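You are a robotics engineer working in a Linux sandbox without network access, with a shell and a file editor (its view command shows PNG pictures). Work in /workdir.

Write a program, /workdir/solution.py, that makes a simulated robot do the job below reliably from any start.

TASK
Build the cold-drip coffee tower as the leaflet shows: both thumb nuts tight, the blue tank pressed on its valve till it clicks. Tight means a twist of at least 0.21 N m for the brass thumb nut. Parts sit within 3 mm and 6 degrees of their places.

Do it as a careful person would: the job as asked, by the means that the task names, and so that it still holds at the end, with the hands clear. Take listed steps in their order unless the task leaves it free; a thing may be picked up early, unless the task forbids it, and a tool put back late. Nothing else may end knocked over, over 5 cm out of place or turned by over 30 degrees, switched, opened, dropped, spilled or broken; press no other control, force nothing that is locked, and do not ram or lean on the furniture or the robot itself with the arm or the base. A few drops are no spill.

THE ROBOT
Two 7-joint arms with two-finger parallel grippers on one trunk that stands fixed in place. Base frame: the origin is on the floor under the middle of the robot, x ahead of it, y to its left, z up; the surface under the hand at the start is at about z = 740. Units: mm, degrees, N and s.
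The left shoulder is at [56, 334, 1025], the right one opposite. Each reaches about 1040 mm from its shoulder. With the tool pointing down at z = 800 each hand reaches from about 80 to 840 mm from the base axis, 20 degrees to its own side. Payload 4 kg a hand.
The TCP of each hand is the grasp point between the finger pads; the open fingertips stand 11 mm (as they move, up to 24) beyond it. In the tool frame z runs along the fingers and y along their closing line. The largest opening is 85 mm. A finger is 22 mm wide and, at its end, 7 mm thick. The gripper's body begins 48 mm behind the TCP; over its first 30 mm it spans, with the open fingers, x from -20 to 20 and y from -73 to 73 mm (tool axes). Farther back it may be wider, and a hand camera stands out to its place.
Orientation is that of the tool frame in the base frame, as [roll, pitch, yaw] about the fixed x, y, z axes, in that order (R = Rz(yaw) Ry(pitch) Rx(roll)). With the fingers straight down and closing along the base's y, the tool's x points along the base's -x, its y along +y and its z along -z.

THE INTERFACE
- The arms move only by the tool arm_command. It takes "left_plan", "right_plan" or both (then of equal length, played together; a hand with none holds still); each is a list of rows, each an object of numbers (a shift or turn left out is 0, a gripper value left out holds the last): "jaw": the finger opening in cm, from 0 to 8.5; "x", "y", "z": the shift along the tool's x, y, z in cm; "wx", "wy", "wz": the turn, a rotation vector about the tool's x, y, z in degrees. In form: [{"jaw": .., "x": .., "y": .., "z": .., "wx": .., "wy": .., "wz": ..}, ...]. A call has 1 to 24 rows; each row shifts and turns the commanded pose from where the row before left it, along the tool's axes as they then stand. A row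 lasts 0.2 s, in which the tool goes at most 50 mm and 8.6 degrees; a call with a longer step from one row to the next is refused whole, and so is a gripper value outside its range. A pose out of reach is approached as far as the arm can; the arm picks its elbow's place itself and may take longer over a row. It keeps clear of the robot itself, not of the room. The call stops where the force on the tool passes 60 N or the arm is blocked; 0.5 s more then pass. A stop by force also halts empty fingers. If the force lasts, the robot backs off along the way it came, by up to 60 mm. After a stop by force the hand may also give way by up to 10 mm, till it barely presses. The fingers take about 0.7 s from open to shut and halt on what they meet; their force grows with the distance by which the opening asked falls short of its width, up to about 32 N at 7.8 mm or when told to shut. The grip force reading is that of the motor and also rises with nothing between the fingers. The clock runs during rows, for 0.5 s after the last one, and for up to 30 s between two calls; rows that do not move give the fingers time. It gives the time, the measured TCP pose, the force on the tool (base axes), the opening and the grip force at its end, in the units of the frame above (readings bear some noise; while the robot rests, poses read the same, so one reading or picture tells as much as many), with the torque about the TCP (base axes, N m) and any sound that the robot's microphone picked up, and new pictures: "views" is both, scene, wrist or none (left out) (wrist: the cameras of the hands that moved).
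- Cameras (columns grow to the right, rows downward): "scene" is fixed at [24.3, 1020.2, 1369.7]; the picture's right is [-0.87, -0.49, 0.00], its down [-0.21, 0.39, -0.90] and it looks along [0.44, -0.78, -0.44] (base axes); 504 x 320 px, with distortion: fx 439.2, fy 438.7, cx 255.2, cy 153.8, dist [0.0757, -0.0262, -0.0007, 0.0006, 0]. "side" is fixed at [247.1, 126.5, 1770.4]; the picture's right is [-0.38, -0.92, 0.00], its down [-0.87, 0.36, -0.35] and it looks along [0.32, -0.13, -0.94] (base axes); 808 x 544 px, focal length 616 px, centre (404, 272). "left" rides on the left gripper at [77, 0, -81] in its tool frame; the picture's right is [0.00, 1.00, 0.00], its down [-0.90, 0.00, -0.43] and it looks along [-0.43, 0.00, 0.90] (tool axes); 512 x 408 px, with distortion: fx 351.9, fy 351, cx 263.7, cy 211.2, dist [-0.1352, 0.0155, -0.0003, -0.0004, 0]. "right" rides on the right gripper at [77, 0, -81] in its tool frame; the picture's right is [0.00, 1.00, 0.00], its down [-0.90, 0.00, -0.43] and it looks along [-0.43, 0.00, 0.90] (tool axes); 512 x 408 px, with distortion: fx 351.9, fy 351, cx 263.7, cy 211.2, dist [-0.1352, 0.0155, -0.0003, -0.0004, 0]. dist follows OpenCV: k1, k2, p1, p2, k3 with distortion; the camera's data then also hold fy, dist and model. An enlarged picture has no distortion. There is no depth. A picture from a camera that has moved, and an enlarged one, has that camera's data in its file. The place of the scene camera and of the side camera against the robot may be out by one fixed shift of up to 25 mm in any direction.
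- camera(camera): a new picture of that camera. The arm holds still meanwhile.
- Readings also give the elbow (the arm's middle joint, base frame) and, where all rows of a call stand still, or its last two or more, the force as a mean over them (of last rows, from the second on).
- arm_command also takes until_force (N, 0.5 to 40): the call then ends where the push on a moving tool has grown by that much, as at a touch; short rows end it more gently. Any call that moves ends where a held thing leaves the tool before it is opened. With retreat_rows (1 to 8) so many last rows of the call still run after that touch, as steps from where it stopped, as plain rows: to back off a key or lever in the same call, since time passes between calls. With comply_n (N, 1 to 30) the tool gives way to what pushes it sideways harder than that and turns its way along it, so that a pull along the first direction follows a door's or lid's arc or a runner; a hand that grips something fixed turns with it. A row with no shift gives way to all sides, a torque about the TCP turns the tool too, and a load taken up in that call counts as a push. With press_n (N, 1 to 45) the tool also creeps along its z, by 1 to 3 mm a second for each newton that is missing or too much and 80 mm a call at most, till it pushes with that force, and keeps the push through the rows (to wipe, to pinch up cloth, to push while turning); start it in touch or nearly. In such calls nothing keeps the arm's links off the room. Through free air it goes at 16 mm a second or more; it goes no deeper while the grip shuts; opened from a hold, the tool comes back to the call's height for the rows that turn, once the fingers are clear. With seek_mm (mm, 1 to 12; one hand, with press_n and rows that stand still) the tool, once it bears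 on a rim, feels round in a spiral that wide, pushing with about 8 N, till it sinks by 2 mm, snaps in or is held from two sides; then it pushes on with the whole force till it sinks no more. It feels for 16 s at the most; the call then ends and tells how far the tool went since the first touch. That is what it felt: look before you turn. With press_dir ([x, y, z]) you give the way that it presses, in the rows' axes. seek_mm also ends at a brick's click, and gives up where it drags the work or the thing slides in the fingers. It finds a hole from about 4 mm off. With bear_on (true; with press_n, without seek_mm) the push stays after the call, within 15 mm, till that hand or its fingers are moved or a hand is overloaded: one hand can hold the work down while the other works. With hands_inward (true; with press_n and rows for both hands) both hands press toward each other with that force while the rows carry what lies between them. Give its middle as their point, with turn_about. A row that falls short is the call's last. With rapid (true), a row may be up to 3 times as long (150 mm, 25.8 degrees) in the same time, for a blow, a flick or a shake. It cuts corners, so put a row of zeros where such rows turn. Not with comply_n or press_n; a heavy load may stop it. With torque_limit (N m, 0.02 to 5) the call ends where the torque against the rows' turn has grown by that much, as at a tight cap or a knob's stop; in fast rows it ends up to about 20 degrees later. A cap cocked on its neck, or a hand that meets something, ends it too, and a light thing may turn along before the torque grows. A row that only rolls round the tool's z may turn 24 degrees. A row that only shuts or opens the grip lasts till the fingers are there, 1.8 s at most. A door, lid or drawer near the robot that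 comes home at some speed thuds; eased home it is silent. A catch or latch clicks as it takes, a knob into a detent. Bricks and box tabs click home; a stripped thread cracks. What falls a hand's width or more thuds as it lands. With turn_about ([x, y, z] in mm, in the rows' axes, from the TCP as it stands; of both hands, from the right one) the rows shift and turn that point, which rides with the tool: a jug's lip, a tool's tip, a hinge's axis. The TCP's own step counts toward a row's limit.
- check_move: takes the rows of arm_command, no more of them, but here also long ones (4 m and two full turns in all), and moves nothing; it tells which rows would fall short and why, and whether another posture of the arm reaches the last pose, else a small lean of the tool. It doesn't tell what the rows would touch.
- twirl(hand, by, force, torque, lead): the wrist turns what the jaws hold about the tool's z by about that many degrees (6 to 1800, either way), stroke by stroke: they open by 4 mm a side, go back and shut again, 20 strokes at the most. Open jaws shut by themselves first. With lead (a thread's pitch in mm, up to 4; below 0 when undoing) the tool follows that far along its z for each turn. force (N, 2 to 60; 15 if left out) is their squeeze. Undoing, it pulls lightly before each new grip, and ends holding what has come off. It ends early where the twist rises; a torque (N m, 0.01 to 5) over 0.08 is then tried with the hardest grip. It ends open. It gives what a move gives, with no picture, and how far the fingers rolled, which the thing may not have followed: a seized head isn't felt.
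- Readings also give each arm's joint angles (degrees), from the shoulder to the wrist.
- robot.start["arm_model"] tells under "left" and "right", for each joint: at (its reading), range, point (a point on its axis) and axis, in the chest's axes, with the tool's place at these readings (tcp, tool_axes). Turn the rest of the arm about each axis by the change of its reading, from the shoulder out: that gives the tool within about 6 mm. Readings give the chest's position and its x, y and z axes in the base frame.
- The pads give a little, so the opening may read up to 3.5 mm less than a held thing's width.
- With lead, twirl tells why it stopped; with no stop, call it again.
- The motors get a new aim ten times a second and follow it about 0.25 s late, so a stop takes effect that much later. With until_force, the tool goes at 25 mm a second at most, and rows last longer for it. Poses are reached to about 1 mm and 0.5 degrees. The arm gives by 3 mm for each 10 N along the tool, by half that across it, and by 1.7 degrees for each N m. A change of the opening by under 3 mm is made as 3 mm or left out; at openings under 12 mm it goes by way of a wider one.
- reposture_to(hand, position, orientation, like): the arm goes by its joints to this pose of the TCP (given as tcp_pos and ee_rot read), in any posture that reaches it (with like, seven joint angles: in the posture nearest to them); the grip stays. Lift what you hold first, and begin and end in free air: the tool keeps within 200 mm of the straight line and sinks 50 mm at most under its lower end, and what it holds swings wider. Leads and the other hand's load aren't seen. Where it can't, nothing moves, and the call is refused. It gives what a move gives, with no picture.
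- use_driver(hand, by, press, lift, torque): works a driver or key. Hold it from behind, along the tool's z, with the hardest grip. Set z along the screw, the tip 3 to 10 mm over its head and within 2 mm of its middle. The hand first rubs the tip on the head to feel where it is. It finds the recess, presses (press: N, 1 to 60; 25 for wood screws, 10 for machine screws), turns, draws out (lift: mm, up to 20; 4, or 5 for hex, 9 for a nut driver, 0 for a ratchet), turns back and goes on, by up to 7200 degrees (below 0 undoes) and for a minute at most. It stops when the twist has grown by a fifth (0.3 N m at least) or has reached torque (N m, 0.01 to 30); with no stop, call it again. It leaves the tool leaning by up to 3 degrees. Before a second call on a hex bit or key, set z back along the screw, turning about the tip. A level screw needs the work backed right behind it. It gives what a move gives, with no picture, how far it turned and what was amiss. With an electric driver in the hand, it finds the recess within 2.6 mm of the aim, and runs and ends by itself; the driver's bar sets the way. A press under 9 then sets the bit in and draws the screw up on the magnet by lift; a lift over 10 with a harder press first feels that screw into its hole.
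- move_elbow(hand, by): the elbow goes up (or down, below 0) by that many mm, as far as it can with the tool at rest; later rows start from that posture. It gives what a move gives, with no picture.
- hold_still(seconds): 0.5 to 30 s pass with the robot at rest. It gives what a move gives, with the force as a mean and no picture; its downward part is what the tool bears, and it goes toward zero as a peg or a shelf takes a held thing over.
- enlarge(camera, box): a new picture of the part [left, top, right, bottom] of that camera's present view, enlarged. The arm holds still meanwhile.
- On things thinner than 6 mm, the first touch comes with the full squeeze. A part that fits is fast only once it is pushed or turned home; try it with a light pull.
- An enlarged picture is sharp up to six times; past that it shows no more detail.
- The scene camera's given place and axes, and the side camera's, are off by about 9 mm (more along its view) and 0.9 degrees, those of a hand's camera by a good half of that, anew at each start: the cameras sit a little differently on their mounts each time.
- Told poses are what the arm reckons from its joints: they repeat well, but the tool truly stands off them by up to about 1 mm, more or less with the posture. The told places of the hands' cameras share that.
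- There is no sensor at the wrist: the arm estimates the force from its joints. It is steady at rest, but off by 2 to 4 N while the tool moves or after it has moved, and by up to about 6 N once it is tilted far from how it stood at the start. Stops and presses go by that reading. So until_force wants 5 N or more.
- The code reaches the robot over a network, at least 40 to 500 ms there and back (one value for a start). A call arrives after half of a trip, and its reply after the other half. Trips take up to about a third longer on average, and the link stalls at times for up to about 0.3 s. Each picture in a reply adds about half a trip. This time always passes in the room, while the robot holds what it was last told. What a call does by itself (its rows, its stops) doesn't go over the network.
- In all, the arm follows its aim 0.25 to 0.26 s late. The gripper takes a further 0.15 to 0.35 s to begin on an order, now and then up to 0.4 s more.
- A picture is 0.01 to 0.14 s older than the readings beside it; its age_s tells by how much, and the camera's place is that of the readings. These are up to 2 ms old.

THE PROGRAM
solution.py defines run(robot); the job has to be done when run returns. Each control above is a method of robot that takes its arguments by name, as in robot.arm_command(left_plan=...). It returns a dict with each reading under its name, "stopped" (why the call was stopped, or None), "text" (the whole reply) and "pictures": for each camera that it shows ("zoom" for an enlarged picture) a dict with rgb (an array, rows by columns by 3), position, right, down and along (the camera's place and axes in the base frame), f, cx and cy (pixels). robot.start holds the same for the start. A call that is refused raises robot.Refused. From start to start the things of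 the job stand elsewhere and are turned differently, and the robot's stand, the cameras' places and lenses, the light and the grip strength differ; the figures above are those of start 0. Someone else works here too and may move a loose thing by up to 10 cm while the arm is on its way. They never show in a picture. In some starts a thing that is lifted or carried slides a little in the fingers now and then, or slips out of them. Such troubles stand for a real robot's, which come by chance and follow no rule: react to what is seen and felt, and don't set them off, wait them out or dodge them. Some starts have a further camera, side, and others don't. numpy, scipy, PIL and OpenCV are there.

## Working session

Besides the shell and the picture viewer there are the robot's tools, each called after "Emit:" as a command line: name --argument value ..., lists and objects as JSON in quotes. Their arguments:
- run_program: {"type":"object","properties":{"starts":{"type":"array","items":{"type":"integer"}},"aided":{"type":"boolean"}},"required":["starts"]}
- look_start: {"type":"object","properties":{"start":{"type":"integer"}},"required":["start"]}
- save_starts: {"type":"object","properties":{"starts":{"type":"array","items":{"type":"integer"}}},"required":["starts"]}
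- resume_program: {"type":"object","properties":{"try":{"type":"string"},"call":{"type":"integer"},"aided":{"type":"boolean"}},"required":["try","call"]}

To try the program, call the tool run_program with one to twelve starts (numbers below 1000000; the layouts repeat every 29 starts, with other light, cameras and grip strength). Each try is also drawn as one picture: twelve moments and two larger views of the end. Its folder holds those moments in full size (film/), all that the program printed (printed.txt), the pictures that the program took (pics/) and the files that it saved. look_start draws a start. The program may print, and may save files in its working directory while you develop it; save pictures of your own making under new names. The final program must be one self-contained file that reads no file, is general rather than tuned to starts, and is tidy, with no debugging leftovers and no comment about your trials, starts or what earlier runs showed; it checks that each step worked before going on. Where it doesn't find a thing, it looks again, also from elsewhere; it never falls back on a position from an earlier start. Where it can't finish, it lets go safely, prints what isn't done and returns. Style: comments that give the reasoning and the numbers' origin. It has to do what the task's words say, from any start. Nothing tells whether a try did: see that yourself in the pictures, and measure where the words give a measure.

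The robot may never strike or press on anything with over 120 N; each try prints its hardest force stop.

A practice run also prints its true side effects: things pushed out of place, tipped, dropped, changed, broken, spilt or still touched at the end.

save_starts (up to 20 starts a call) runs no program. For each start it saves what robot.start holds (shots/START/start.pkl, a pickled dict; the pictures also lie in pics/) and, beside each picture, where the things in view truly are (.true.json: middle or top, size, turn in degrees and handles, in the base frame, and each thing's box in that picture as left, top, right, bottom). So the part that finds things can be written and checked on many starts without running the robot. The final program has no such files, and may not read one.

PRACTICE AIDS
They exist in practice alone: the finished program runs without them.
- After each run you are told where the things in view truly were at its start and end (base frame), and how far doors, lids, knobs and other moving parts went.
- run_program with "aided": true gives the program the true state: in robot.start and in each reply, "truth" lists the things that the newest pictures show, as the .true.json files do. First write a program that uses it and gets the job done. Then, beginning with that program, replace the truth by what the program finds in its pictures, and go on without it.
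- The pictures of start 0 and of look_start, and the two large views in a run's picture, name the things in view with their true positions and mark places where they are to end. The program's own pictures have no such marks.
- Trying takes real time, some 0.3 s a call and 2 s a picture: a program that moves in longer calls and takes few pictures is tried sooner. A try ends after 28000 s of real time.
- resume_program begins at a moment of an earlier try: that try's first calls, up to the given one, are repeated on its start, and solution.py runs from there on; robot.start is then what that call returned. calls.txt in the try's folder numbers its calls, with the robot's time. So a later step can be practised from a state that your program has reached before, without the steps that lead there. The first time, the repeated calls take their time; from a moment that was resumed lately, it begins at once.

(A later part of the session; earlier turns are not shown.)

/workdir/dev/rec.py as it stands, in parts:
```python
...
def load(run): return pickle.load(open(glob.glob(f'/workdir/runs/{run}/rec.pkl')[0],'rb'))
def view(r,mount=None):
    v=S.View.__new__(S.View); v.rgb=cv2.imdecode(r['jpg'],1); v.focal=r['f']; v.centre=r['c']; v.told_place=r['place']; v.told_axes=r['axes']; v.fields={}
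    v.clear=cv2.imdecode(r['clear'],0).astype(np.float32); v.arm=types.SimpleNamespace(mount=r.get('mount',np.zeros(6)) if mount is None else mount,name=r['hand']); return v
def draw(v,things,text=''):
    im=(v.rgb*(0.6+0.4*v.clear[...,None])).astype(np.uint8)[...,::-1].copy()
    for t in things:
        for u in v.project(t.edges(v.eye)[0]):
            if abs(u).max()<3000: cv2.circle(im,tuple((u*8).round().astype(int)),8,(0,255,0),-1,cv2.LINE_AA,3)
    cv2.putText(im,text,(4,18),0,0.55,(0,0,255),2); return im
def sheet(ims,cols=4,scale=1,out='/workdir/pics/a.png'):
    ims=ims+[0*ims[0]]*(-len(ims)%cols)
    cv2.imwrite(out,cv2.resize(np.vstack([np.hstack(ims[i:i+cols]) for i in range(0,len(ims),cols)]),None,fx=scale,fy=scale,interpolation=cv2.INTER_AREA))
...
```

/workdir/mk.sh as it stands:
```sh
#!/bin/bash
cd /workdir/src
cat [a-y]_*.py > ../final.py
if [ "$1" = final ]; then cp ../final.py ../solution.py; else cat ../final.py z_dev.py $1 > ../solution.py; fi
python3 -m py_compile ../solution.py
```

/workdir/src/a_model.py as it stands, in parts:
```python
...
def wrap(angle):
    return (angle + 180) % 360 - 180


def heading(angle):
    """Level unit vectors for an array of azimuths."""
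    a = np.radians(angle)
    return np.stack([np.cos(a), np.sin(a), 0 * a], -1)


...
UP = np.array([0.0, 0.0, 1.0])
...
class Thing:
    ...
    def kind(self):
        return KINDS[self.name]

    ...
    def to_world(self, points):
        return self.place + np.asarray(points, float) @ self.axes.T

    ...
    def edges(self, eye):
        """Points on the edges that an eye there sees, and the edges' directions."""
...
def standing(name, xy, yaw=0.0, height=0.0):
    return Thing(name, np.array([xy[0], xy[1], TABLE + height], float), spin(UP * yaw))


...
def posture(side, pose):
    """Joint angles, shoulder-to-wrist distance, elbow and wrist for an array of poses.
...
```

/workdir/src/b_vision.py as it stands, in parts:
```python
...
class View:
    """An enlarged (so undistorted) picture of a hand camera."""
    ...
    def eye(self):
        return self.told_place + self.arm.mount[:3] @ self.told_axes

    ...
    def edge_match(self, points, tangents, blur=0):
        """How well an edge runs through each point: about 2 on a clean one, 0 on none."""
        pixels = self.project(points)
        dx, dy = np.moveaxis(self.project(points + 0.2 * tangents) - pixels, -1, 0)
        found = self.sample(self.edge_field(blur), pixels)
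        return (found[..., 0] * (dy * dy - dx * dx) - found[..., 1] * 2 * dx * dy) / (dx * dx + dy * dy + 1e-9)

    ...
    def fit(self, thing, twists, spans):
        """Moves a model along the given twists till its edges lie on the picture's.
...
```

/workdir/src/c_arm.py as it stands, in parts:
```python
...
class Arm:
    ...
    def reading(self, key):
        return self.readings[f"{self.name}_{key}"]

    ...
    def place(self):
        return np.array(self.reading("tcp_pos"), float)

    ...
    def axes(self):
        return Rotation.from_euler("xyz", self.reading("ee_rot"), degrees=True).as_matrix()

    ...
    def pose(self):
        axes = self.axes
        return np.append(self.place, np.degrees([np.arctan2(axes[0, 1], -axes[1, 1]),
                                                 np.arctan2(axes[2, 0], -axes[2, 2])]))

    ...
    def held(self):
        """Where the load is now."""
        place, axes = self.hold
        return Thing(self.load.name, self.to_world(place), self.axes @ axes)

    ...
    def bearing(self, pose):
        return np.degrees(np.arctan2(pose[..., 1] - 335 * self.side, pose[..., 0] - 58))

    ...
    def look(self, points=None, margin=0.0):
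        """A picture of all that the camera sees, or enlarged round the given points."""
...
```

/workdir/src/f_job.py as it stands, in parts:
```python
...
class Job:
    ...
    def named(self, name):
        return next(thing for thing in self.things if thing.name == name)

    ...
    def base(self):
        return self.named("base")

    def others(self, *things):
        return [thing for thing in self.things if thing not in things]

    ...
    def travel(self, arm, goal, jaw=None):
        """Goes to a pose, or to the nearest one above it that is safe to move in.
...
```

```bash
cd /workdir && cat > src/z_dev.py <<'E'


# ---- development hooks
import os, pickle, builtins, inspect, time as _time
_LOG = open('log.txt', 'w') if os.path.exists('.link') else None
np.set_printoptions(precision=2, suppress=True, linewidth=220)
def log(*a): builtins.print(*a, file=_LOG, flush=True)
def print(*a): log(f"  !! #{_state['n']}", *a); builtins.print(*a)
REC = dict(fits=[], survey=[]); TRUTH = {}; _state = dict(n=0, match=0)
def _short(n): return {'dark shelf board': 'dark board', 'pale shelf board': 'pale board'}.get(n, n.split()[-1])
def _note(r):
    seen = {}
    for t in r.get('truth', []): seen.setdefault(_short(t['name']), []).append(t)
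    for n, ts in seen.items():
        if n == 'nut' and len(ts) < 2:
            old = TRUTH.get(n, [])
            if len(old) == 2: old.sort(key=lambda o: np.linalg.norm(np.array(o['centre']) - ts[0]['centre'])); old[0] = ts[0]
            elif not old or np.linalg.norm(np.array(old[0]['centre']) - ts[0]['centre']) > 20: TRUTH[n] = old + ts
        else: TRUTH[n] = ts
class Spy:
    def __init__(s, robot): s._r = robot; s.start = robot.start; s.Refused = robot.Refused; _note(robot.start)
    def __getattr__(s, name):
        def f(**k):
            r = getattr(s._r, name)(**k); _state['n'] += 1; _note(r)
            if 'time' in r: _state['t'] = r['time']
            extra = [l for l in r['text'].split('\n') if l and not l.startswith(('left_', 'right_', 'time', 'chest', 'left joints', 'right joints'))]
            if name not in ('enlarge', 'camera') and (extra or r['stopped']):
                h = k.get('hand') or ('left' if 'left_plan' in k else 'right')
                log(f"      #{_state['n']} {name} {[e.replace('the force on the tool changed by as much as was asked', 'touch').split(';')[0] for e in extra]} F", r.get(h + '_contact_force'), r.get(h + '_moment'), r.get(h + '_tcp_pos'), r.get(h + '_width'))
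            return r
        return f
def _err(thing):
    if thing.name == 'post' and 'base' in TRUTH:
        t = TRUTH['base'][0]; ts = [dict(t, centre=np.array(t['centre']) + x * heading(t['yaw'])) for x in (-70, 70)]
    else: ts = TRUTH.get(thing.name, [])
    if not ts: return None, None
    c = thing.to_world(UP * thing.kind.top / 2)
    t = min(ts, key=lambda t: np.linalg.norm(t['centre'] - c))
    return c - t['centre'], t
def _true(thing):
    e, t = _err(thing)
    return '' if t is None else f"err {e.round(1)} tilt {t['tilt']}" + (f" dyaw {wrap(2 * (thing.yaw - t['yaw'])) / 2:.1f}" if thing.kind.oblong else '')
def _pack(v): return dict(n=_state['n'], jpg=cv2.imencode('.jpg', v.rgb, [cv2.IMWRITE_JPEG_QUALITY, 97])[1], f=v.focal, c=v.centre, place=v.told_place, axes=v.told_axes, mount=v.arm.mount.copy(), clear=cv2.imencode('.png', v.clear.astype(np.uint8))[1], hand=v.arm.name)
_fit = View.fit
def _fit2(self, thing, twists, spans):
    found, match = _fit(self, thing, twists, spans)
    fr = inspect.currentframe(); who = []
    while fr.f_back and len(who) < 5:
        fr = fr.f_back
        if fr.f_code.co_name != 'g': who.append(fr.f_code.co_name)
    if 'examine' not in who and ('solve_mount' not in who or spans[0] == 1):
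        ang = Rotation.from_matrix(found.axes @ thing.axes.T).as_rotvec(degrees=True)
        if who[0] not in ('solve_mount', 'check_hold', 'pick') and 'solve_mount' not in who: log(f"    #{_state['n']} fit {thing.name} {who[1] if who[0] == 'update' else who[0]} m={match:.2f} d={(found.place - thing.place).round(1)}" + (f" a={ang[2]:.2f}" if thing.kind.oblong else '') + f" {_true(found)}")
        _state['match'] = match
        REC['fits'].append(dict(_pack(self), who=who, name=thing.name, guess=(thing.place, thing.axes), found=(found.place, found.axes), match=match, twists=twists, spans=spans,
            tool=(self.arm.place, self.arm.axes), opening=self.arm.opening, truth=pickle.loads(pickle.dumps(TRUTH.get(thing.name if thing.name != 'post' else 'base')))))
    return found, match
View.fit = _fit2
def _wrap(cls, name, after=None, before=None):
    f = getattr(cls, name)
    def g(self, *a, **k):
        if before: before(self, *a, **k)
        r = f(self, *a, **k)
        if after: after(self, r, *a, **k)
        return r
    setattr(cls, name, g)
_wrap(Job, 'install', before=lambda s, *a: log(f"== #{_state['n']} t={_state.get('t')} install", a))
_wrap(Job, 'plan', after=lambda s, m, part, seat, *a: log(f"  plan {part.name} at {part.place[:2].round()} {m.arm.name} pitch {m.pitch} az {m.azimuth:.0f}->{m.end_azimuth:.0f} cost {m.cost:.1f}", '' if m.goal is seat else f'RELAY {m.goal.place[:2]}'))
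_wrap(Job, 'lower', after=lambda s, r, arm, pose, lead: log(f"  #{_state['n']} lower short {r:.1f} lateral {(arm.place[:2] - pose[:2]).round(1)} F {arm.reading('contact_force')}"))
def _route(s, r, arm, goal, jaw=None):
    j = np.array(arm.reading('joint angles')); d = j - posture(arm.side, arm.pose)[0]; e = arm.pose - goal; e[3] = wrap(e[3])
    if abs(e[[0, 1, 3, 4]]).max() > 4 or abs(d[[4, 5, 6]]).max() > 35: log(f"    #{_state['n']} route {arm.name} miss {e.round()} joints {j.round()} off {d.round()}")
_wrap(Job, 'route', after=_route)
_wrap(Arm, 'settle', after=lambda s, r, pose: (np.hypot(*(s.place - pose[:3])[:2]) > 0.3) and log(f"    #{_state['n']} settle left {s.place - pose[:3]}"))
def _h0(s, arm): _state['hold'] = arm.hold
def _h1(s, r, arm):
    p, a = _state.pop('hold'); log(f"    #{_state['n']} hold {arm.load.name} m={_state['match']:.2f}/{arm.match:.2f} d={(arm.hold[0] - p).round(1)} a={Rotation.from_matrix(arm.hold[1] @ a.T).as_rotvec(degrees=True).round(1)} {_true(arm.held())}")
_wrap(Job, 'check_hold', before=_h0, after=_h1)
_wrap(Job, 'plan_slide', after=lambda s, r: log('  slide', s.base.place.round(), round(s.base.yaw), '->', r[0].goal.place.round(), round(r[0].goal.yaw), r[0].arm.name, r[0].pitch, round(r[0].azimuth), [t.name for t in r[2]]))
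def _look(s, v, points=None, margin=0):
    if points is None: REC['survey'].append(dict(_pack(v), truth=pickle.loads(pickle.dumps(TRUTH))))
_wrap(Arm, 'look', after=_look)
def _surv(s, r):
    es = [(t.name, np.linalg.norm(_err(t)[0]).round(1)) for t in s.others(*s.tower) if t.name != 'leaflet' and _err(t)[1]]
    log(f"  survey #{_state['n']} worst", sorted(es, key=lambda e: -e[1])[:2], 'tube', [t.place[:2].round() for t in s.things if t.name == 'tube']); REC.setdefault('truth', pickle.loads(pickle.dumps(TRUTH)))
    REC.setdefault('maps', []).append((_state['n'], [(t.name, t.place, t.axes) for t in s.things]))
_wrap(Job, 'survey', after=_surv)
_sm = solve_mount
def solve_mount(arm, mark, views):
    ok = _sm(arm, mark, views)
    d = np.array([_fit(v, mark, np.eye(6)[:3], [1, 1, 1])[0].place - mark.place for v in views])
    log(f"  mount {arm.name} {ok} on {mark.name} {arm.mount} rms {np.sqrt((d ** 2).mean(0))} {_true(mark)}"); return ok
_run = run
def run(robot):
    try: _run(Spy(robot))
    except Exception:
        import traceback; log('\n'.join(l for l in traceback.format_exc().split('\n') if not l.startswith('    ') and ' in g' not in l)[-700:]); builtins.print(traceback.format_exc().strip().split('\n')[-1][:200])
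    log('end', _state['n'], _state['t'], {k: [(t['centre'], t['tilt']) for t in v] for k, v in TRUTH.items() if any(t['tilt'] > 2 for t in v)}); pickle.dump(REC, open('rec.pkl', 'wb'))
E
cat > dev/x_dims.py <<'E'

def _dims(self):
    if REC.get('dims'): return
    REC['dims'] = []
    arm = self.arms[1]
    post = min((standing('post', self.base.to_world([x, 0, 0])) for x in (-70, 70)), key=lambda p: np.linalg.norm(p.place[:2] - [58, -335]))
    for th, h in ((self.named('tube'), 110), (post, 260)):
        for tw, back, aside in ((-105, 40, 0), (-50, 0, 40), (0, 60, 0), (0, -10, 0), (50, 0, -40), (105, 40, 0)):
            az = arm.bearing(th.place) + tw
            self.travel(arm, np.append(th.place + h * UP - back * heading(az) + aside * heading(az + 90), [az, 0]), jaw=85)
            REC['dims'].append(dict(_pack(arm.look(th.edges(arm.place)[0], 10)), name=th.name, at=th.place))
_wrap(Job, 'bring_base_in_reach', before=_dims)
E
./mk.sh ../dev/x_dims.py
```

```text
(no output)
```

Emit:
run_program --starts '[0,3,5,17]' --aided true

```text
start 0: the program ran to its end; ended at 1121 s after 509 calls; force stops 0; side effects: none; picture: runs/015_start0/film.png
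truly, at the start (base frame, mm): tower base middle [585.0, -19.0, 849.0], turned -89.0 degrees; clear carafe middle [386.0, 224.0, 770.0], turned 93.0 degrees; black funnel middle [513.0, 252.0, 748.0], turned -127.0 degrees; dark shelf board middle [451.0, 26.0, 746.0], turned -74.0 degrees; amber grounds cup middle [502.0, 366.0, 767.0], turned -151.0 degrees; mesh filter middle [719.0, -11.0, 761.0], turned 171.0 degrees; white drip spreader middle [644.0, 321.0, 747.0], turned 113.0 degrees; pale shelf board middle [487.0, -417.0, 746.0], turned -23.0 degrees; steel drip valve middle [562.0, -254.0, 761.0], turned 50.0 degrees; wooden tank lid middle [760.0, -216.0, 752.0], turned 39.0 degrees; brass thumb nut middle [351.0, -22.0, 747.0], turned -124.0 degrees; brass thumb nut middle [417.0, -168.0, 747.0], turned 177.0 degrees; blue water tank middle [670.0, 173.0, 773.0], turned -41.0 degrees
truly, at the end (base frame, mm): tower base middle [585.0, -19.0, 849.0], turned -89.0 degrees; clear carafe middle [586.0, -19.0, 792.0], turned 57.0 degrees; black funnel middle [586.0, -19.0, 822.0], turned -142.0 degrees; dark shelf board middle [586.0, -19.0, 858.0], turned -89.0 degrees; amber grounds cup middle [586.0, -18.0, 869.0], turned -180.0 degrees; mesh filter middle [586.0, -19.0, 866.0], turned 179.0 degrees; white drip spreader middle [586.0, -18.0, 896.0], turned 85.0 degrees; pale shelf board middle [586.0, -19.0, 942.0], turned 91.0 degrees; steel drip valve middle [586.0, -19.0, 947.0], turned 67.0 degrees; wooden tank lid middle [586.0, -19.0, 1023.0], turned 62.0 degrees; brass thumb nut middle [584.0, 51.0, 955.0], turned -111.0 degrees; brass thumb nut middle [587.0, -89.0, 955.0], turned 137.0 degrees; blue water tank middle [586.0, -19.0, 985.0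], turned -54.0 degrees

start 3: the program ran to its end; ended at 947 s after 441 calls; force stops 0; side effects: none; picture: runs/015_start3/film.png
truly, at the start (base frame, mm): tower base middle [695.0, 56.0, 849.0], turned -100.0 degrees; clear carafe middle [519.0, 274.0, 770.0], turned 103.0 degrees; black funnel middle [530.0, 402.0, 748.0], turned -78.0 degrees; dark shelf board middle [674.0, 449.0, 746.0], turned -104.0 degrees; amber grounds cup middle [511.0, 88.0, 767.0], turned -23.0 degrees; mesh filter middle [821.0, 296.0, 761.0], turned -82.0 degrees; white drip spreader middle [673.0, 246.0, 747.0], turned -157.0 degrees; pale shelf board middle [562.0, -76.0, 746.0], turned -98.0 degrees; steel drip valve middle [773.0, -309.0, 761.0], turned 127.0 degrees; wooden tank lid middle [687.0, -231.0, 752.0], turned 29.0 degrees; brass thumb nut middle [603.0, -246.0, 747.0], turned 35.0 degrees; brass thumb nut middle [485.0, -34.0, 747.0], turned 82.0 degrees; blue water tank middle [719.0, -121.0, 773.0], turned -32.0 degrees
truly, at the end (base frame, mm): tower base middle [691.0, 62.0, 849.0], turned -101.0 degrees; clear carafe middle [519.0, 274.0, 770.0], turned 103.0 degrees; black funnel middle [530.0, 402.0, 748.0], turned -78.0 degrees; dark shelf board middle [674.0, 449.0, 746.0], turned -104.0 degrees; amber grounds cup middle [511.0, 88.0, 767.0], turned -23.0 degrees; mesh filter middle [821.0, 296.0, 761.0], turned -82.0 degrees; white drip spreader middle [673.0, 246.0, 747.0], turned -157.0 degrees; pale shelf board middle [562.0, -119.0, 746.0], turned -90.0 degrees; steel drip valve middle [773.0, -309.0, 761.0], turned 127.0 degrees; wooden tank lid middle [687.0, -231.0, 752.0], turned 29.0 degrees; brass thumb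 nut middle [603.0, -246.0, 747.0], turned 35.0 degrees; brass thumb nut middle [485.0, -34.0, 747.0], turned 82.0 degrees; blue water tank middle [719.0, -121.0, 773.0], turned -32.0 degrees
Looking again: the base is not where it should be.
Looking again: the base is not where it should be.
Looking again: the base is not where it should be.
Looking again: the base is not where it should be.
Looking again: the base is not where it should be.
Looking again: the base is not where it should be.
Looking again: the base is not where it should be.
Looking again: the base is not where it should be.
Looking again: the base is not where it should be.
<run_path>.Trouble: the base could not be drawn into reach

start 5: the program ran to its end; ended at 1019 s after 435 calls; force stops 0; side effects: none; picture: runs/015_start5/film.png
truly, at the start (base frame, mm): tower base middle [729.0, -75.0, 849.0], turned 180.0 degrees; clear carafe middle [838.0, 141.0, 770.0], turned -10.0 degrees; black funnel middle [541.0, 9.0, 748.0], turned 120.0 degrees; dark shelf board middle [695.0, 179.0, 746.0], turned -22.0 degrees; amber grounds cup middle [526.0, 236.0, 767.0], turned -177.0 degrees; mesh filter middle [472.0, 130.0, 761.0], turned -81.0 degrees; white drip spreader middle [634.0, 69.0, 747.0], turned -78.0 degrees; pale shelf board middle [802.0, -294.0, 746.0], turned -96.0 degrees; steel drip valve middle [527.0, -234.0, 761.0], turned 20.0 degrees; wooden tank lid middle [691.0, -353.0, 752.0], turned 132.0 degrees; brass thumb nut middle [594.0, -123.0, 747.0], turned 96.0 degrees; brass thumb nut middle [587.0, -366.0, 747.0], turned -19.0 degrees; blue water tank middle [707.0, -580.0, 773.0], turned -176.0 degrees
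truly, at the end (base frame, mm): tower base middle [738.0, -64.0, 849.0], turned 171.0 degrees; clear carafe middle [838.0, 141.0, 770.0], turned -10.0 degrees; black funnel middle [541.0, 9.0, 748.0], turned 120.0 degrees; dark shelf board middle [695.0, 179.0, 746.0], turned -22.0 degrees; amber grounds cup middle [526.0, 236.0, 767.0], turned -177.0 degrees; mesh filter middle [472.0, 130.0, 761.0], turned -81.0 degrees; white drip spreader middle [634.0, 69.0, 747.0], turned -78.0 degrees; pale shelf board middle [802.0, -294.0, 746.0], turned -96.0 degrees; steel drip valve middle [527.0, -234.0, 761.0], turned 20.0 degrees; wooden tank lid middle [691.0, -353.0, 752.0], turned 132.0 degrees; brass thumb nut middle [561.0, 140.0, 747.0], turned 81.0 degrees; brass thumb nut middle [587.0, -366.0, 747.0], turned -19.0 degrees; blue water tank middle [707.0, -580.0, 773.0], turned -176.0 degrees
Looking again: the base is not where it should be.
Looking again: the base is not where it should be.
Looking again: the base is not where it should be.
Looking again: the base is not where it should be.
Looking again: the base is not where it should be.
Looking again: the base is not where it should be.
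Looking again: the base is not where it should be.
Looking again: the base is not where it should be.
Looking again: the base is not where it should be.
<run_path>.Trouble: the base could not be drawn into reach

start 17: the program ran to its end; ended at 650 s after 379 calls; force stops 0; side effects: none; picture: runs/015_start17/film.png
truly, at the start (base frame, mm): tower base middle [662.0, 28.0, 849.0], turned 3.0 degrees; clear carafe middle [703.0, 201.0, 770.0], turned 129.0 degrees; black funnel middle [616.0, 162.0, 748.0], turned 86.0 degrees; dark shelf board middle [469.0, 265.0, 746.0], turned -98.0 degrees; amber grounds cup middle [636.0, 366.0, 767.0], turned 169.0 degrees; mesh filter middle [455.0, 480.0, 761.0], turned 88.0 degrees; white drip spreader middle [606.0, 252.0, 747.0], turned 28.0 degrees; pale shelf board middle [550.0, -159.0, 746.0], turned -87.0 degrees; steel drip valve middle [534.0, -325.0, 761.0], turned -130.0 degrees; wooden tank lid middle [671.0, -169.0, 752.0], turned -156.0 degrees; brass thumb nut middle [431.0, -138.0, 747.0], turned 123.0 degrees; brass thumb nut middle [751.0, -265.0, 747.0], turned -90.0 degrees; blue water tank middle [449.0, 26.0, 773.0], turned -143.0 degrees
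truly, at the end (base frame, mm): tower base middle [569.0, 59.0, 849.0], turned -29.0 degrees; clear carafe middle [569.0, 59.0, 792.0], turned 143.0 degrees; black funnel middle [570.0, 59.0, 822.0], turned 32.0 degrees; dark shelf board middle [469.0, 265.0, 746.0], turned -98.0 degrees; amber grounds cup middle [636.0, 366.0, 767.0], turned 169.0 degrees; mesh filter middle [455.0, 480.0, 761.0], turned 88.0 degrees; white drip spreader middle [606.0, 252.0, 747.0], turned 28.0 degrees; pale shelf board middle [550.0, -159.0, 746.0], turned -87.0 degrees; steel drip valve middle [534.0, -325.0, 761.0], turned -130.0 degrees; wooden tank lid middle [671.0, -169.0, 752.0], turned -156.0 degrees; brass thumb nut middle [431.0, -138.0, 747.0], turned 123.0 degrees; brass thumb nut middle [751.0, -265.0, 747.0], turned -90.0 degrees; blue water tank middle [444.0, 26.0, 773.0], turned -139.0 degrees
Looking again: the post is not where it should be.
Looking again: the post is not where it should be.
Looking again: the post is not where it should be.
Looking again: the post is not where it should be.
Looking again: the post is not where it should be.
Looking again: the post is not where it should be.
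Looking again: the post is not where it should be.
Looking again: the post is not where it should be.
<run_path>.Trouble: the dark board could not be put in place
```

```bash
cd /workdir; for s in 3 5; do grep -v "fit nut\|fit pale\|hold " runs/015_start$s/log.txt | cut -c1-200 | head -22; echo; done; cut -c1-200 runs/015_start17/log.txt | head -48
```

```text
  survey #21 worst [('lid', np.float64(5.5)), ('valve', np.float64(5.1))] tube [array([ 550., -276.])]
  mount left True on funnel [ 1.58 -1.93  2.12  0.36  0.18  0.46] rms [0.17 0.23 0.18] err [-1.1 -0.2  0. ] tilt 0
  mount right True on lid [-0.55 -2.01 -4.6  -0.09 -0.28  0.  ] rms [0.13 0.06 0.34] err [1.2 0.6 0. ] tilt 0
  survey #81 worst [('lid', np.float64(1.6)), ('nut', np.float64(1.4))] tube [array([ 552., -278.])]
    #95 route right miss [-41. -23.   1.   0.   0.] joints [  29.   57.   -8.   23.    7.  100. -109.] off [ 1. -2.  8.  4. -7. -3.  2.]
    #97 route right miss [-57. -33.  -0.   0.  -0.] joints [ 27.  59. -13.  20.  11. 102. -54.] off [-0. -1.  3.  2. -3. -1.  1.]
    #101 route right miss [-40. -20.  -0.  -0.  -0.] joints [ 23.  59. -22.  20.  19. 102.  -4.] off [-2. -1. -6.  3.  5. -1. -1.]
    #103 route right miss [-60. -29.   0.   0.   0.] joints [ 21.  59. -26.  21.  23. 102.  48.] off [ -2.  -0. -10.   3.   9.  -1.  -2.]
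    #105 route right miss [-42. -19.  -1.   0.   0.] joints [ 19.  60. -31.  21.  27. 102. 103.] off [ -3.   0. -15.   2.  13.  -1.  -3.]
  slide [695.  56. 740.] 80 -> [647.  76. 740.] 68 right 44 -10 ['pale board']
    #131 settle left [ 0.15 -0.89  0.17]
      #132 arm_command ['stopped in row 5 (left hand): touch'] F [0.5, 1.0, 0.5] [0.08, 0.1, 0.0] [562.4, -120.8, 761.4] 58.0
  #132 lower short 0.6 lateral [ 0.6 -0.6] F [0.5, 1.0, 0.5]
  slide [695.  56. 740.] 80 -> [647.  76. 740.] 68 right 44 -10 []
    #138 fit base grip m=1.50 d=[0.5 1.6 0. ] a=0.13 err [0.1 2.1 0. ] tilt 0 dyaw 0.4
    #141 fit base grip m=1.31 d=[-0.4 -0.9  0. ] a=0.03 err [-0.3  1.1  0. ] tilt 0 dyaw 0.4
      #147 arm_command ['stopped in row 9 (right hand): the held thing left the tool'] F [1.0, 0.4, 1.6] [0.01, 0.25, -0.07] [660.6, 75.0, 793.5] 0.0
    #149 fit base slide_base m=-0.02 d=[-2.   0.6  0. ] a=0.03 err [-49.5  20.1   0. ] tilt 0 dyaw -11.7
  !! #149 Looking again: the base is not where it should be.
  survey #169 worst [('dark board', np.float64(1.4)), ('lid', np.float64(1.4))] tube [array([ 552., -278.])]
  slide [694.  57. 740.] 80 -> [658.  97. 740.] 68 right 44 -10 []
    #171 fit base grip m=1.49 d=[0.8 1.4 0. ] a=0.07 err [0.5 1.4 0. ] tilt 0 dyaw 0.4

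  survey #21 worst [('dark board', np.float64(11.7)), ('carafe', np.float64(11.3))] tube [array([ 548., -471.])]
  mount left True on cup [ 5.72 -1.23  2.33 -0.28 -0.39 -0.67] rms [0.13 0.18 0.37] err [-1.1 -0.2  0. ] tilt 0
  mount right True on lid [ 5.07 -1.92  3.57 -0.03  0.02 -0.28] rms [0.11 0.2  0.41] err [-0.6  2.2  0. ] tilt 0
  survey #81 worst [('tank', np.float64(5.0)), ('lid', np.float64(4.3))] tube [array([ 551., -474.])]
    #97 route right miss [-16.  -8.   0.   0.   0.] joints [ 24.  58.  -9.  20.   8. 102. -53.] off [ 0. -1.  7.  3. -6. -2.  1.]
    #103 route right miss [-16.  -6.  -0.   0.   0.] joints [ 18.  59. -23.  20.  20. 102.  48.] off [-2. -1. -7.  3.  6. -1. -1.]
  slide [728. -72. 740.] 0 -> [ 620. -132.  740.] -24 right 44 90 ['nut']
      #130 arm_command ['stopped in row 4 (left hand): touch'] F [-1.5, -0.4, 0.8] [0.07, -0.14, 0.17] [559.7, 141.2, 767.1] 28.1
  #130 lower short -1.1 lateral [0.1 0.1] F [-1.5, -0.4, 0.8]
  slide [728. -72. 740.] 0 -> [ 620. -132.  740.] -24 right 44 90 []
    #135 fit base grip m=1.31 d=[-1.8 -0.8  0. ] a=0.33 err [-2.7  2.1  0. ] tilt 0 dyaw -0.0
    #138 fit base grip m=1.16 d=[1.  0.1 0. ] a=-0.03 err [-1.7  2.2  0. ] tilt 0 dyaw -0.1
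    #145 settle left [ 0.25 -0.7  -0.32]
      #147 arm_command ['stopped in row 6 (right hand): the held thing left the tool'] F [-15.6, -4.4, 7.3] [0.17, 0.15, 0.49] [697.3, -88.7, 787.8] 5.3
    #149 fit base slide_base m=0.01 d=[-1.5  1.9  0. ] a=-1.02 err [-109.3  -55.2    0. ] tilt 0 dyaw -24.4
  !! #149 Looking again: the base is not where it should be.
  survey #169 worst [('tank', np.float64(4.9)), ('pale board', np.float64(4.2))] tube [array([ 551., -474.])]
  slide [727. -71. 740.] -2 -> [ 619. -131.  740.] -26 right 44 88 []
    #170 route right miss [ -1.  -0. 203.  -0.   0.] joints [-12.  65. -57.  41.   7.  73.  73.] off [-10.   8. -39.  -1.  37.  -3. -15.]
    #171 fit base grip m=1.30 d=[-2.  -0.4  0. ] a=0.33 err [-3.4  1.7  0. ] tilt 0 dyaw 0.5
    #174 fit base grip m=1.13 d=[ 1.  -0.2  0. ] a=0.00 err [-2.4  1.5  0. ] tilt 0 dyaw 0.5
      #178 arm_command ['stopped in row 6 (right hand): the held thing left the tool'] F [-27.7, -13.0, 19.7] [0.21, 0.92, 0.81] [698.2, -83.8, 786.9] 6.3

  survey #21 worst [('filter', np.float64(12.3)), ('spreader', np.float64(11.1))] tube [array([ 457., -284.])]
  mount left True on tank [ 0.82 -5.77  8.25 -0.48 -0.08  0.04] rms [0.2  0.13 0.18] err [-0.6 -1.3  0. ] tilt 0
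  mount right True on tank [-3.28  5.47 -7.05 -0.1   0.28  0.4 ] rms [0.37 0.15 0.18] err [0.9 0.4 0. ] tilt 0
  survey #83 worst [('nut', np.float64(2.8)), ('valve', np.float64(2.5))] tube [array([ 452., -279.])]
    #99 route right miss [-5. -5. -1.  0.  0.] joints [ 34.  58.  -9.  22.   8. 100. -54.] off [ 0. -2.  7.  4. -6. -3.  1.]
    #105 route right miss [-5. -4. -1. -0.  0.] joints [ 27.  59. -24.  21.  21. 102.  48.] off [-2. -1. -8.  3.  7. -2. -2.]
  slide [663.  27. 740.] 3 -> [567.  67. 740.] -45 left 44 -87 []
    #111 fit base grip m=1.38 d=[-1.4 -0.5  0. ] a=0.13 err [-0.1 -1.3  0. ] tilt 0 dyaw 0.3
    #114 fit base grip m=1.27 d=[ 0.5 -0.6  0. ] a=0.00 err [ 0.4 -1.9  0. ] tilt 0 dyaw 0.3
    #121 settle left [-0.09 -0.53  0.08]
    #125 fit base slide_base m=0.96 d=[-0.6 -7.8  0. ] a=-1.66 err [-2.2 -0.6  0. ] tilt 0 dyaw -18.4
== #126 t=243.8 install ('carafe', 'base', 0)
  plan carafe at [704. 201.] left pitch 5 az -22->-9 cost 4.4 
    #128 fit carafe grip m=1.50 d=[-1.8 -0.8  0. ] err [-0.7 -1.3  0. ] tilt 0
    #131 fit carafe grip m=1.24 d=[-0.  -0.2  0. ] err [-0.7 -1.4  0. ] tilt 0
    #139 fit carafe pick m=1.35 d=[-0.3 -1.   0. ] err [-1.1 -1.5  0. ] tilt 0
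    #144 fit base insert m=0.55 d=[ 1.6 -1.2  0. ] a=-0.94 err [-0.6 -0.8  0. ] tilt 0 dyaw -18.4
    #146 hold carafe m=1.53/1.35 d=[-0.2 -0.3 -0.4] a=[-0.  -0.1  0. ] err [-0.5 -0.9 -0.2] tilt 0
      #152 arm_command ['stopped in row 7 (left hand): touch'] F [0.1, -1.5, 0.4] [0.24, 0.14, 0.22] [568.2, 59.0, 822.6] 56.4
  #152 lower short 0.5 lateral [ 0.6 -0.3] F [0.1, -1.5, 0.4]
    #155 fit carafe insert m=1.31 d=[ 0.2 -0.3  0. ] err [-0.5 -1.1  0. ] tilt 0
== #155 t=284.4 install ('funnel', 'carafe', 0)
  plan funnel at [617. 161.] left pitch 0 az 52->-2 cost 3.9 
    #157 route left miss [ -0.   0. 107.   0.   0.] joints [ 35.  48.  36.  72. -29.  68. -50.] off [ 27.   1.  56.   2. -45.   2.  31.]
    #158 fit funnel grip m=2.16 d=[-1.5 -0.8  0. ] err [-0.7 -1.4  0. ] tilt 0
    #161 fit funnel grip m=2.14 d=[0.1 0.  0. ] err [-0.7 -1.4  0. ] tilt 0
    #166 fit funnel pick m=1.71 d=[-0.4 -0.1  0. ] err [-1.1 -1.4  0. ] tilt 0
    #171 fit carafe insert m=1.42 d=[0.1 0.6 0. ] err [-0.4 -0.6  0. ] tilt 0
    #173 hold funnel m=1.73/1.71 d=[-0.8  1.  -2. ] a=[-0.  -0.8 -0. ] err [-2.3 -1.2 -1.2] tilt 0
      #183 arm_command ['stopped in row 7 (left hand): touch'] F [-1.5, 0.0, 0.3] [0.11, 0.02, 0.27] [569.5, 58.7, 841.9] 55.6
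      #184 arm_command ['stopped in row 4 (left hand): touch'] F [-1.8, -0.5, 0.6] [0.21, 0.05, 0.26] [569.5, 58.8, 841.8] 55.6
  #184 lower short 2.5 lateral [-0.1 -0.4] F [-1.8, -0.5, 0.6]
    #187 fit funnel insert m=2.19 d=[ 0.2 -0.7  0. ] err [-1.2 -1.3  0. ] tilt 0
== #187 t=328.4 install ('dark board', 'base', 0)
  plan dark board at [470. 265.] left pitch 0 az -98->-47 cost 4.6 
    #190 fit post measure_posts m=0.71 d=[0.4 4.1 0. ] err [13.6 20.9  0. ] tilt 0
    #192 fit post measure_posts m=0.26 d=[ 5.  -2.2  0. ] err [ -9.5 -20.6   0. ] tilt 0
  !! #192 Looking again: the post is not where it should be.
    #197 route left miss [ 0.  0. -1.  0. -0.] joints [  7.  35.  29.  60. -24.  64.  20.] off [ 24.  -0.  51.   1. -38.   2.  22.]
    #199 route left miss [ 0. -0.  1.  0. -0.] joints [ 33.  40.  32.  50. -16.  69. -10.] off [ 21.  -0.  53.   2. -41.  -2.  20.]
  survey #211 worst [('valve', np.float64(2.8)), ('nut', np.float64(2.7))] tube [array([ 452., -278.])]
  plan dark board at [469. 265.] left pitch 0 az -98->-47 cost 4.6 
    #214 fit post measure_posts m=0.86 d=[0.6 3.  0. ] err [13.8 19.8  0. ] tilt 0
    #215 route left miss [0. 0. 0. 0. 0.] joints [ 41.  48.  32.  46. -24.  90.  29.] off [ 17.  -0.  51.   2. -37.   1.  18.]
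    #216 fit post measure_posts m=0.17 d=[0.6 5.8 0. ] err [-13.9 -12.6   0. ] tilt 0
  !! #216 Looking again: the post is not where it should be.
    #221 route left miss [ 1. -0.  0. -0.  0.] joints [ 14.  38.  47.  61. -38.  68.  27.] off [ 32.   3.  70.   2. -51.   6.  29.]
    #223 route left miss [ 0. -1.  0. -0.  0.] joints [ 40.  44.  52.  52. -32.  71.  -2.] off [ 28.   3.  72.   3. -57.   1.  28.]
```

```bash
cd /workdir && grep -E "hold |insert|lower|post|twirl|snap" runs/015_start0/log.txt | sed 's/ tilt 0//; s/F \[.*//' | cut -c1-130; cat > dev/t10.py <<'E'
from rec import *
from scipy.ndimage import maximum_filter
from scipy.optimize import minimize
th=np.radians(np.arange(0,360,6)); ims=[]
for run in ('015_start0','015_start17'):
  D=load(run)['dims']
  for name,zs in (('tube',np.arange(10,50,.25)),('post',np.arange(185,225,.25))):
    V=[view(r) for r in D if r['name']==name]; at=[r['at'] for r in D if r['name']==name][0]
    t=S.standing(name,at); fs=[v.fit(t,S.SLIDE,[6,6]) for v in V]; c=np.median([f.place for f,m in fs],0); t.place=c
    if run[-2:]=='t0': ims+=[draw(v,[t]) for v in V[::2]]
    rs=np.arange(1.5,17,.125); A={'n':0,'f':0}
    out=S.heading(np.degrees(th)); tan=np.cross(S.UP,out)
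    for v in V:
        P=c+rs[None,:,None,None]*out+zs[:,None,None,None]*S.UP; g=v.edge_match(P,np.broadcast_to(tan,P.shape),0.6); near=out@(v.eye-c)>0
        A['n']=A['n']+g[...,near].mean(-1)/len(V); A['f']=A['f']+g[...,~near].mean(-1)/len(V)
    A['o']=np.minimum(A['n'],A['f']); print(run,name,[round(float(m),2) for f,m in fs],np.array([f.place[:2]-c[:2] for f,m in fs]).round(1).tolist())
    for s in 'onf':
        a=A[s]; pk=sorted(np.argwhere((a==maximum_filter(a,(9,7)))&(a>0.35)),key=lambda p:-a[tuple(p)])[:5]
        print('  ',s,' '.join(f'({rs[p[1]]:.1f},{zs[p[0]]:.1f}):{a[tuple(p)]:.2f}' for p in pk))
sheet(ims,6,0.6)
E
cd dev; python3 t10.py
```

```text
    #125 fit base insert m=1.63 d=[ 0.4 -1.1  0. ] a=0.13 err [ 0.9 -0.3  0. ] dyaw 0.3
    #127 hold carafe m=1.51/1.30 d=[0. 0. 0.] a=[0. 0. 0.] err [ 0.3 -0.9  0.2]
  #137 lower short 0.2 lateral [-0.7  0.1] 
    #140 fit carafe insert m=1.57 d=[0.6 0.1 0. ] err [ 1.5 -0.2  0. ]
    #161 fit carafe insert m=1.52 d=[-2.1  1.5  0. ] err [-0.6  1.2  0. ]
    #163 hold funnel m=2.06/1.60 d=[0. 0. 0.] a=[0. 0. 0.] err [-0.5  1.2 -0.4]
  #173 lower short -0.1 lateral [ 0.2 -0. ] 
    #176 fit funnel insert m=1.75 d=[-0.4  0.3  0. ] err [-1.   1.5  0. ]
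    #180 fit post measure_posts m=1.78 d=[ 0.1 -0.5  0. ] err [ 1.3 -0.8  0. ]
    #182 fit post measure_posts m=1.69 d=[ 0.3 -0.4  0. ] err [ 0.9 -0.7  0. ]
    #198 hold dark board m=2.05/2.09 d=[ 0.5 -0.3 -0.4] a=[ 0.  -0.2  0. ] err [ 0.6  0.2 -0.3] dyaw -0.0
  #209 lower short 0.3 lateral [0.1 1.2] 
    #212 fit dark board insert m=1.52 d=[0.  1.6 0. ] a=-0.08 err [0.1 0.9 0. ] dyaw 0.1
    #232 fit dark board insert m=1.49 d=[-1.4  0.8  0. ] a=-0.30 err [-1.3  1.6  0. ] dyaw -0.2
    #234 hold cup m=1.31/1.30 d=[-1.1  0.2  0.6] a=[ 0.  -0.7  0. ] err [-0.8  1.5 -0. ]
  #239 lower short -0.3 lateral [ 0.  -0.6] 
    #242 fit cup insert m=1.56 d=[-0.2 -0.8  0. ] err [-1.4  0.8  0. ]
    #258 hold filter m=0.93/1.09 d=[0. 0. 0.] a=[0. 0. 0.] err [ 0.2 -0.9  0.8]
  #267 lower short -0.1 lateral [0.2 0.1] 
    #283 fit cup insert m=2.16 d=[ 1.9 -1.4  0. ] err [ 0.5 -0.7  0. ]
    #285 hold filter m=1.16/1.28 d=[0. 0. 0.] a=[0. 0. 0.] err [ 0.4 -0.6  1.1]
  #291 lower short 0.2 lateral [0.8 0.4] 
    #294 fit filter insert m=1.07 d=[ 0.8 -0.2  0. ] err [ 0.2 -0.9  0.5]
    #309 fit cup insert m=1.67 d=[-1.3  1.   0. ] err [-0.9  0.3  0. ]
    #311 hold spreader m=2.12/1.55 d=[-0.5  0.1 -0.4] a=[-0.   0.3 -0. ] err [-1.   0.9  0.2]
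  #317 lower short 0.5 lateral [-0.2  0.2] 
    #320 fit spreader insert m=1.68 d=[-0.   0.5  0. ] err [-0.9  0.8  0.5]
    #324 fit post measure_posts m=1.66 d=[0.1 0.2 0. ] err [ 1.4 -0.5  0. ]
    #326 fit post measure_posts m=1.79 d=[-0.1  0.1  0. ] err [ 0.8 -0.6  0. ]
    #341 hold pale board m=2.20/2.46 d=[-0.3  0.9  0.6] a=[-0.  -0.   0.1] err [-0.1 -0.3 -0.6] dyaw -0.2
  #346 lower short -0.4 lateral [ 0.2 -0.1] 
    #349 fit pale board insert m=1.95 d=[-0.2 -0.2  0. ] a=0.38 err [-0.1  0.2  0. ] dyaw 0.6
    #368 fit pale board insert m=1.78 d=[0.3 0.2 0. ] a=0.11 err [0.2 0.4 0. ] dyaw 0.7
    #370 hold nut m=1.11/0.86 d=[0. 0. 0.] a=[0. 0. 0.] err [-0.2 -0.5  0. ] tilt 1
  #380 lower short 0.5 lateral [-0.5  0.2] 
      #381 twirl ['fingers rolled: 900.0', 'strokes: 6'] 
      #382 twirl ['fingers rolled: 720.0', 'strokes: 5'] 
      #383 twirl ['fingers rolled: 553.0', 'strokes: 6', 'stopped: the twist at the wrist rose to the torque asked for'] 
    #386 fit nut insert m=0.93 d=[-1.   0.1  0. ] err [ 0.3 -0.5  0. ]
    #406 fit pale board insert m=1.89 d=[-1.4  1.2  0. ] a=-0.87 err [-1.2  1.6  0. ] dyaw -0.1
    #408 hold nut m=1.09/0.93 d=[ 0.4 -1.  -0. ] a=[-0.   0.5 -0. ] err [-0.7  0.4  0.8] tilt 1
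  #414 lower short 0.5 lateral [-0.3 -0. ] 
      #415 twirl ['fingers rolled: 890.0', 'strokes: 6'] 
      #416 twirl ['fingers rolled: 720.0', 'strokes: 5'] 
      #417 twirl ['fingers rolled: 553.0', 'strokes: 6', 'stopped: the twist at the wrist rose to the torque asked for'] 
    #420 fit nut insert m=0.85 d=[-0.2  0.1  0. ] err [-0.4  0.7  0. ]
    #436 fit pale board insert m=1.28 d=[ 1.4 -1.2  0. ] a=0.15 err [ 0.2 -0.6  0. ] dyaw 0.0
    #438 hold valve m=1.02/1.03 d=[0. 0. 0.] a=[0. 0. 0.] err [-0.  -0.3  0.4]
  #447 lower short -0.3 lateral [-0.   0.1] 
    #450 fit valve insert m=1.38 d=[0.7 0.4 0. ] err [ 0.9 -0.3  0. ]
    #464 fit valve insert m=1.73 d=[-1.3  1.3  0. ] err [-0.4  1.1  0. ]
    #466 hold tank m=1.67/1.57 d=[-0.3 -0.1 -1. ] a=[ 0.  0. -0.] err [-0.8  1.2  0.5]
  #477 lower short 2.1 lateral [ 0.5 -0. ] 
      #478 arm_command ['heard: snap'] 
    #481 fit tank insert m=1.71 d=[ 0.  -0.3  0. ] err [-0.4  0.8  0. ]
    #496 fit tank insert m=2.27 d=[ 0.7 -1.2  0. ] err [ 0.3 -0.4  0. ]
    #498 hold lid m=1.51/1.49 d=[0. 0. 0.] a=[0. 0. 0.] err [0.3 0.  0.3]
  #503 lower short 0.1 lateral [0.  0.1] 
    #506 fit lid insert m=2.01 d=[-0.4 -0.2  0. ] err [-0.1 -0.6  0. ]
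015_start0 tube [0.75, 1.2, 0.59, 0.74, 0.9, 0.8] [[-3.2, -2.5], [0.8, -1.7], [-0.8, 0.7], [1.7, -0.7], [1.1, 0.7], [-2.2, 1.8]]
   o (8.5,27.5):0.64 (7.6,25.8):0.51 (7.9,24.2):0.51 (12.0,24.0):0.50 (13.6,28.5):0.50
   n (7.0,24.0):0.73 (8.2,26.8):0.72 (12.4,25.2):0.70 (13.5,28.0):0.55 (16.0,11.0):0.53
   f (10.4,24.0):0.77 (8.9,26.8):0.77 (9.8,28.0):0.72 (9.5,25.8):0.71 (5.9,32.2):0.70
015_start0 post [1.58, 1.93, 2.04, 1.66, 1.78, 1.83] [[-0.1, -0.0], [-0.0, -0.3], [0.1, 0.1], [-0.3, 0.0], [0.0, -0.2], [0.3, 0.1]]
   o (3.0,218.2):0.94 (8.0,194.8):0.84 (6.8,196.0):0.65 (4.1,217.0):0.63 (7.5,197.5):0.50
   n (8.1,195.2):1.76 (6.9,196.5):1.56 (4.1,197.0):1.50 (3.1,218.8):1.25 (6.8,192.5):1.04
   f (3.9,217.0):1.33 (2.8,218.8):1.17 (7.9,195.2):0.89 (6.8,196.0):0.65 (6.5,197.8):0.62
015_start17 tube [1.35, 1.22, 0.59, 0.83, 0.9, 0.71] [[-1.2, -1.8], [0.8, -1.6], [-0.8, 0.6], [1.7, -0.6], [1.1, 0.6], [-1.8, 1.6]]
   o (8.5,27.5):0.74 (13.8,28.5):0.56 (7.4,25.0):0.51 (9.5,28.2):0.48 (7.9,21.8):0.44
   n (8.4,27.0):0.75 (7.1,24.0):0.71 (12.5,25.2):0.68 (13.8,28.5):0.58 (10.8,32.8):0.58
   f (8.8,27.0):0.86 (10.2,24.0):0.79 (8.0,30.2):0.71 (7.0,29.2):0.70 (7.5,32.2):0.70
015_start17 post [1.44, 1.63, 1.81, 1.71, 1.43, 1.97] [[-0.2, 0.2], [-0.7, 0.2], [0.0, -0.3], [-0.0, -0.3], [0.2, -0.1], [0.4, 0.1]]
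   o (2.8,219.0):0.79 (8.2,195.0):0.67 (7.0,197.0):0.62 (3.8,216.8):0.50
   n (7.8,194.5):1.40 (6.5,195.8):1.27 (3.8,196.5):1.25 (2.6,218.0):0.99 (8.1,199.2):0.81
   f (3.2,218.2):1.16 (4.4,216.2):1.03 (8.4,194.0):0.75 (7.0,197.0):0.62 (5.9,213.8):0.38
```

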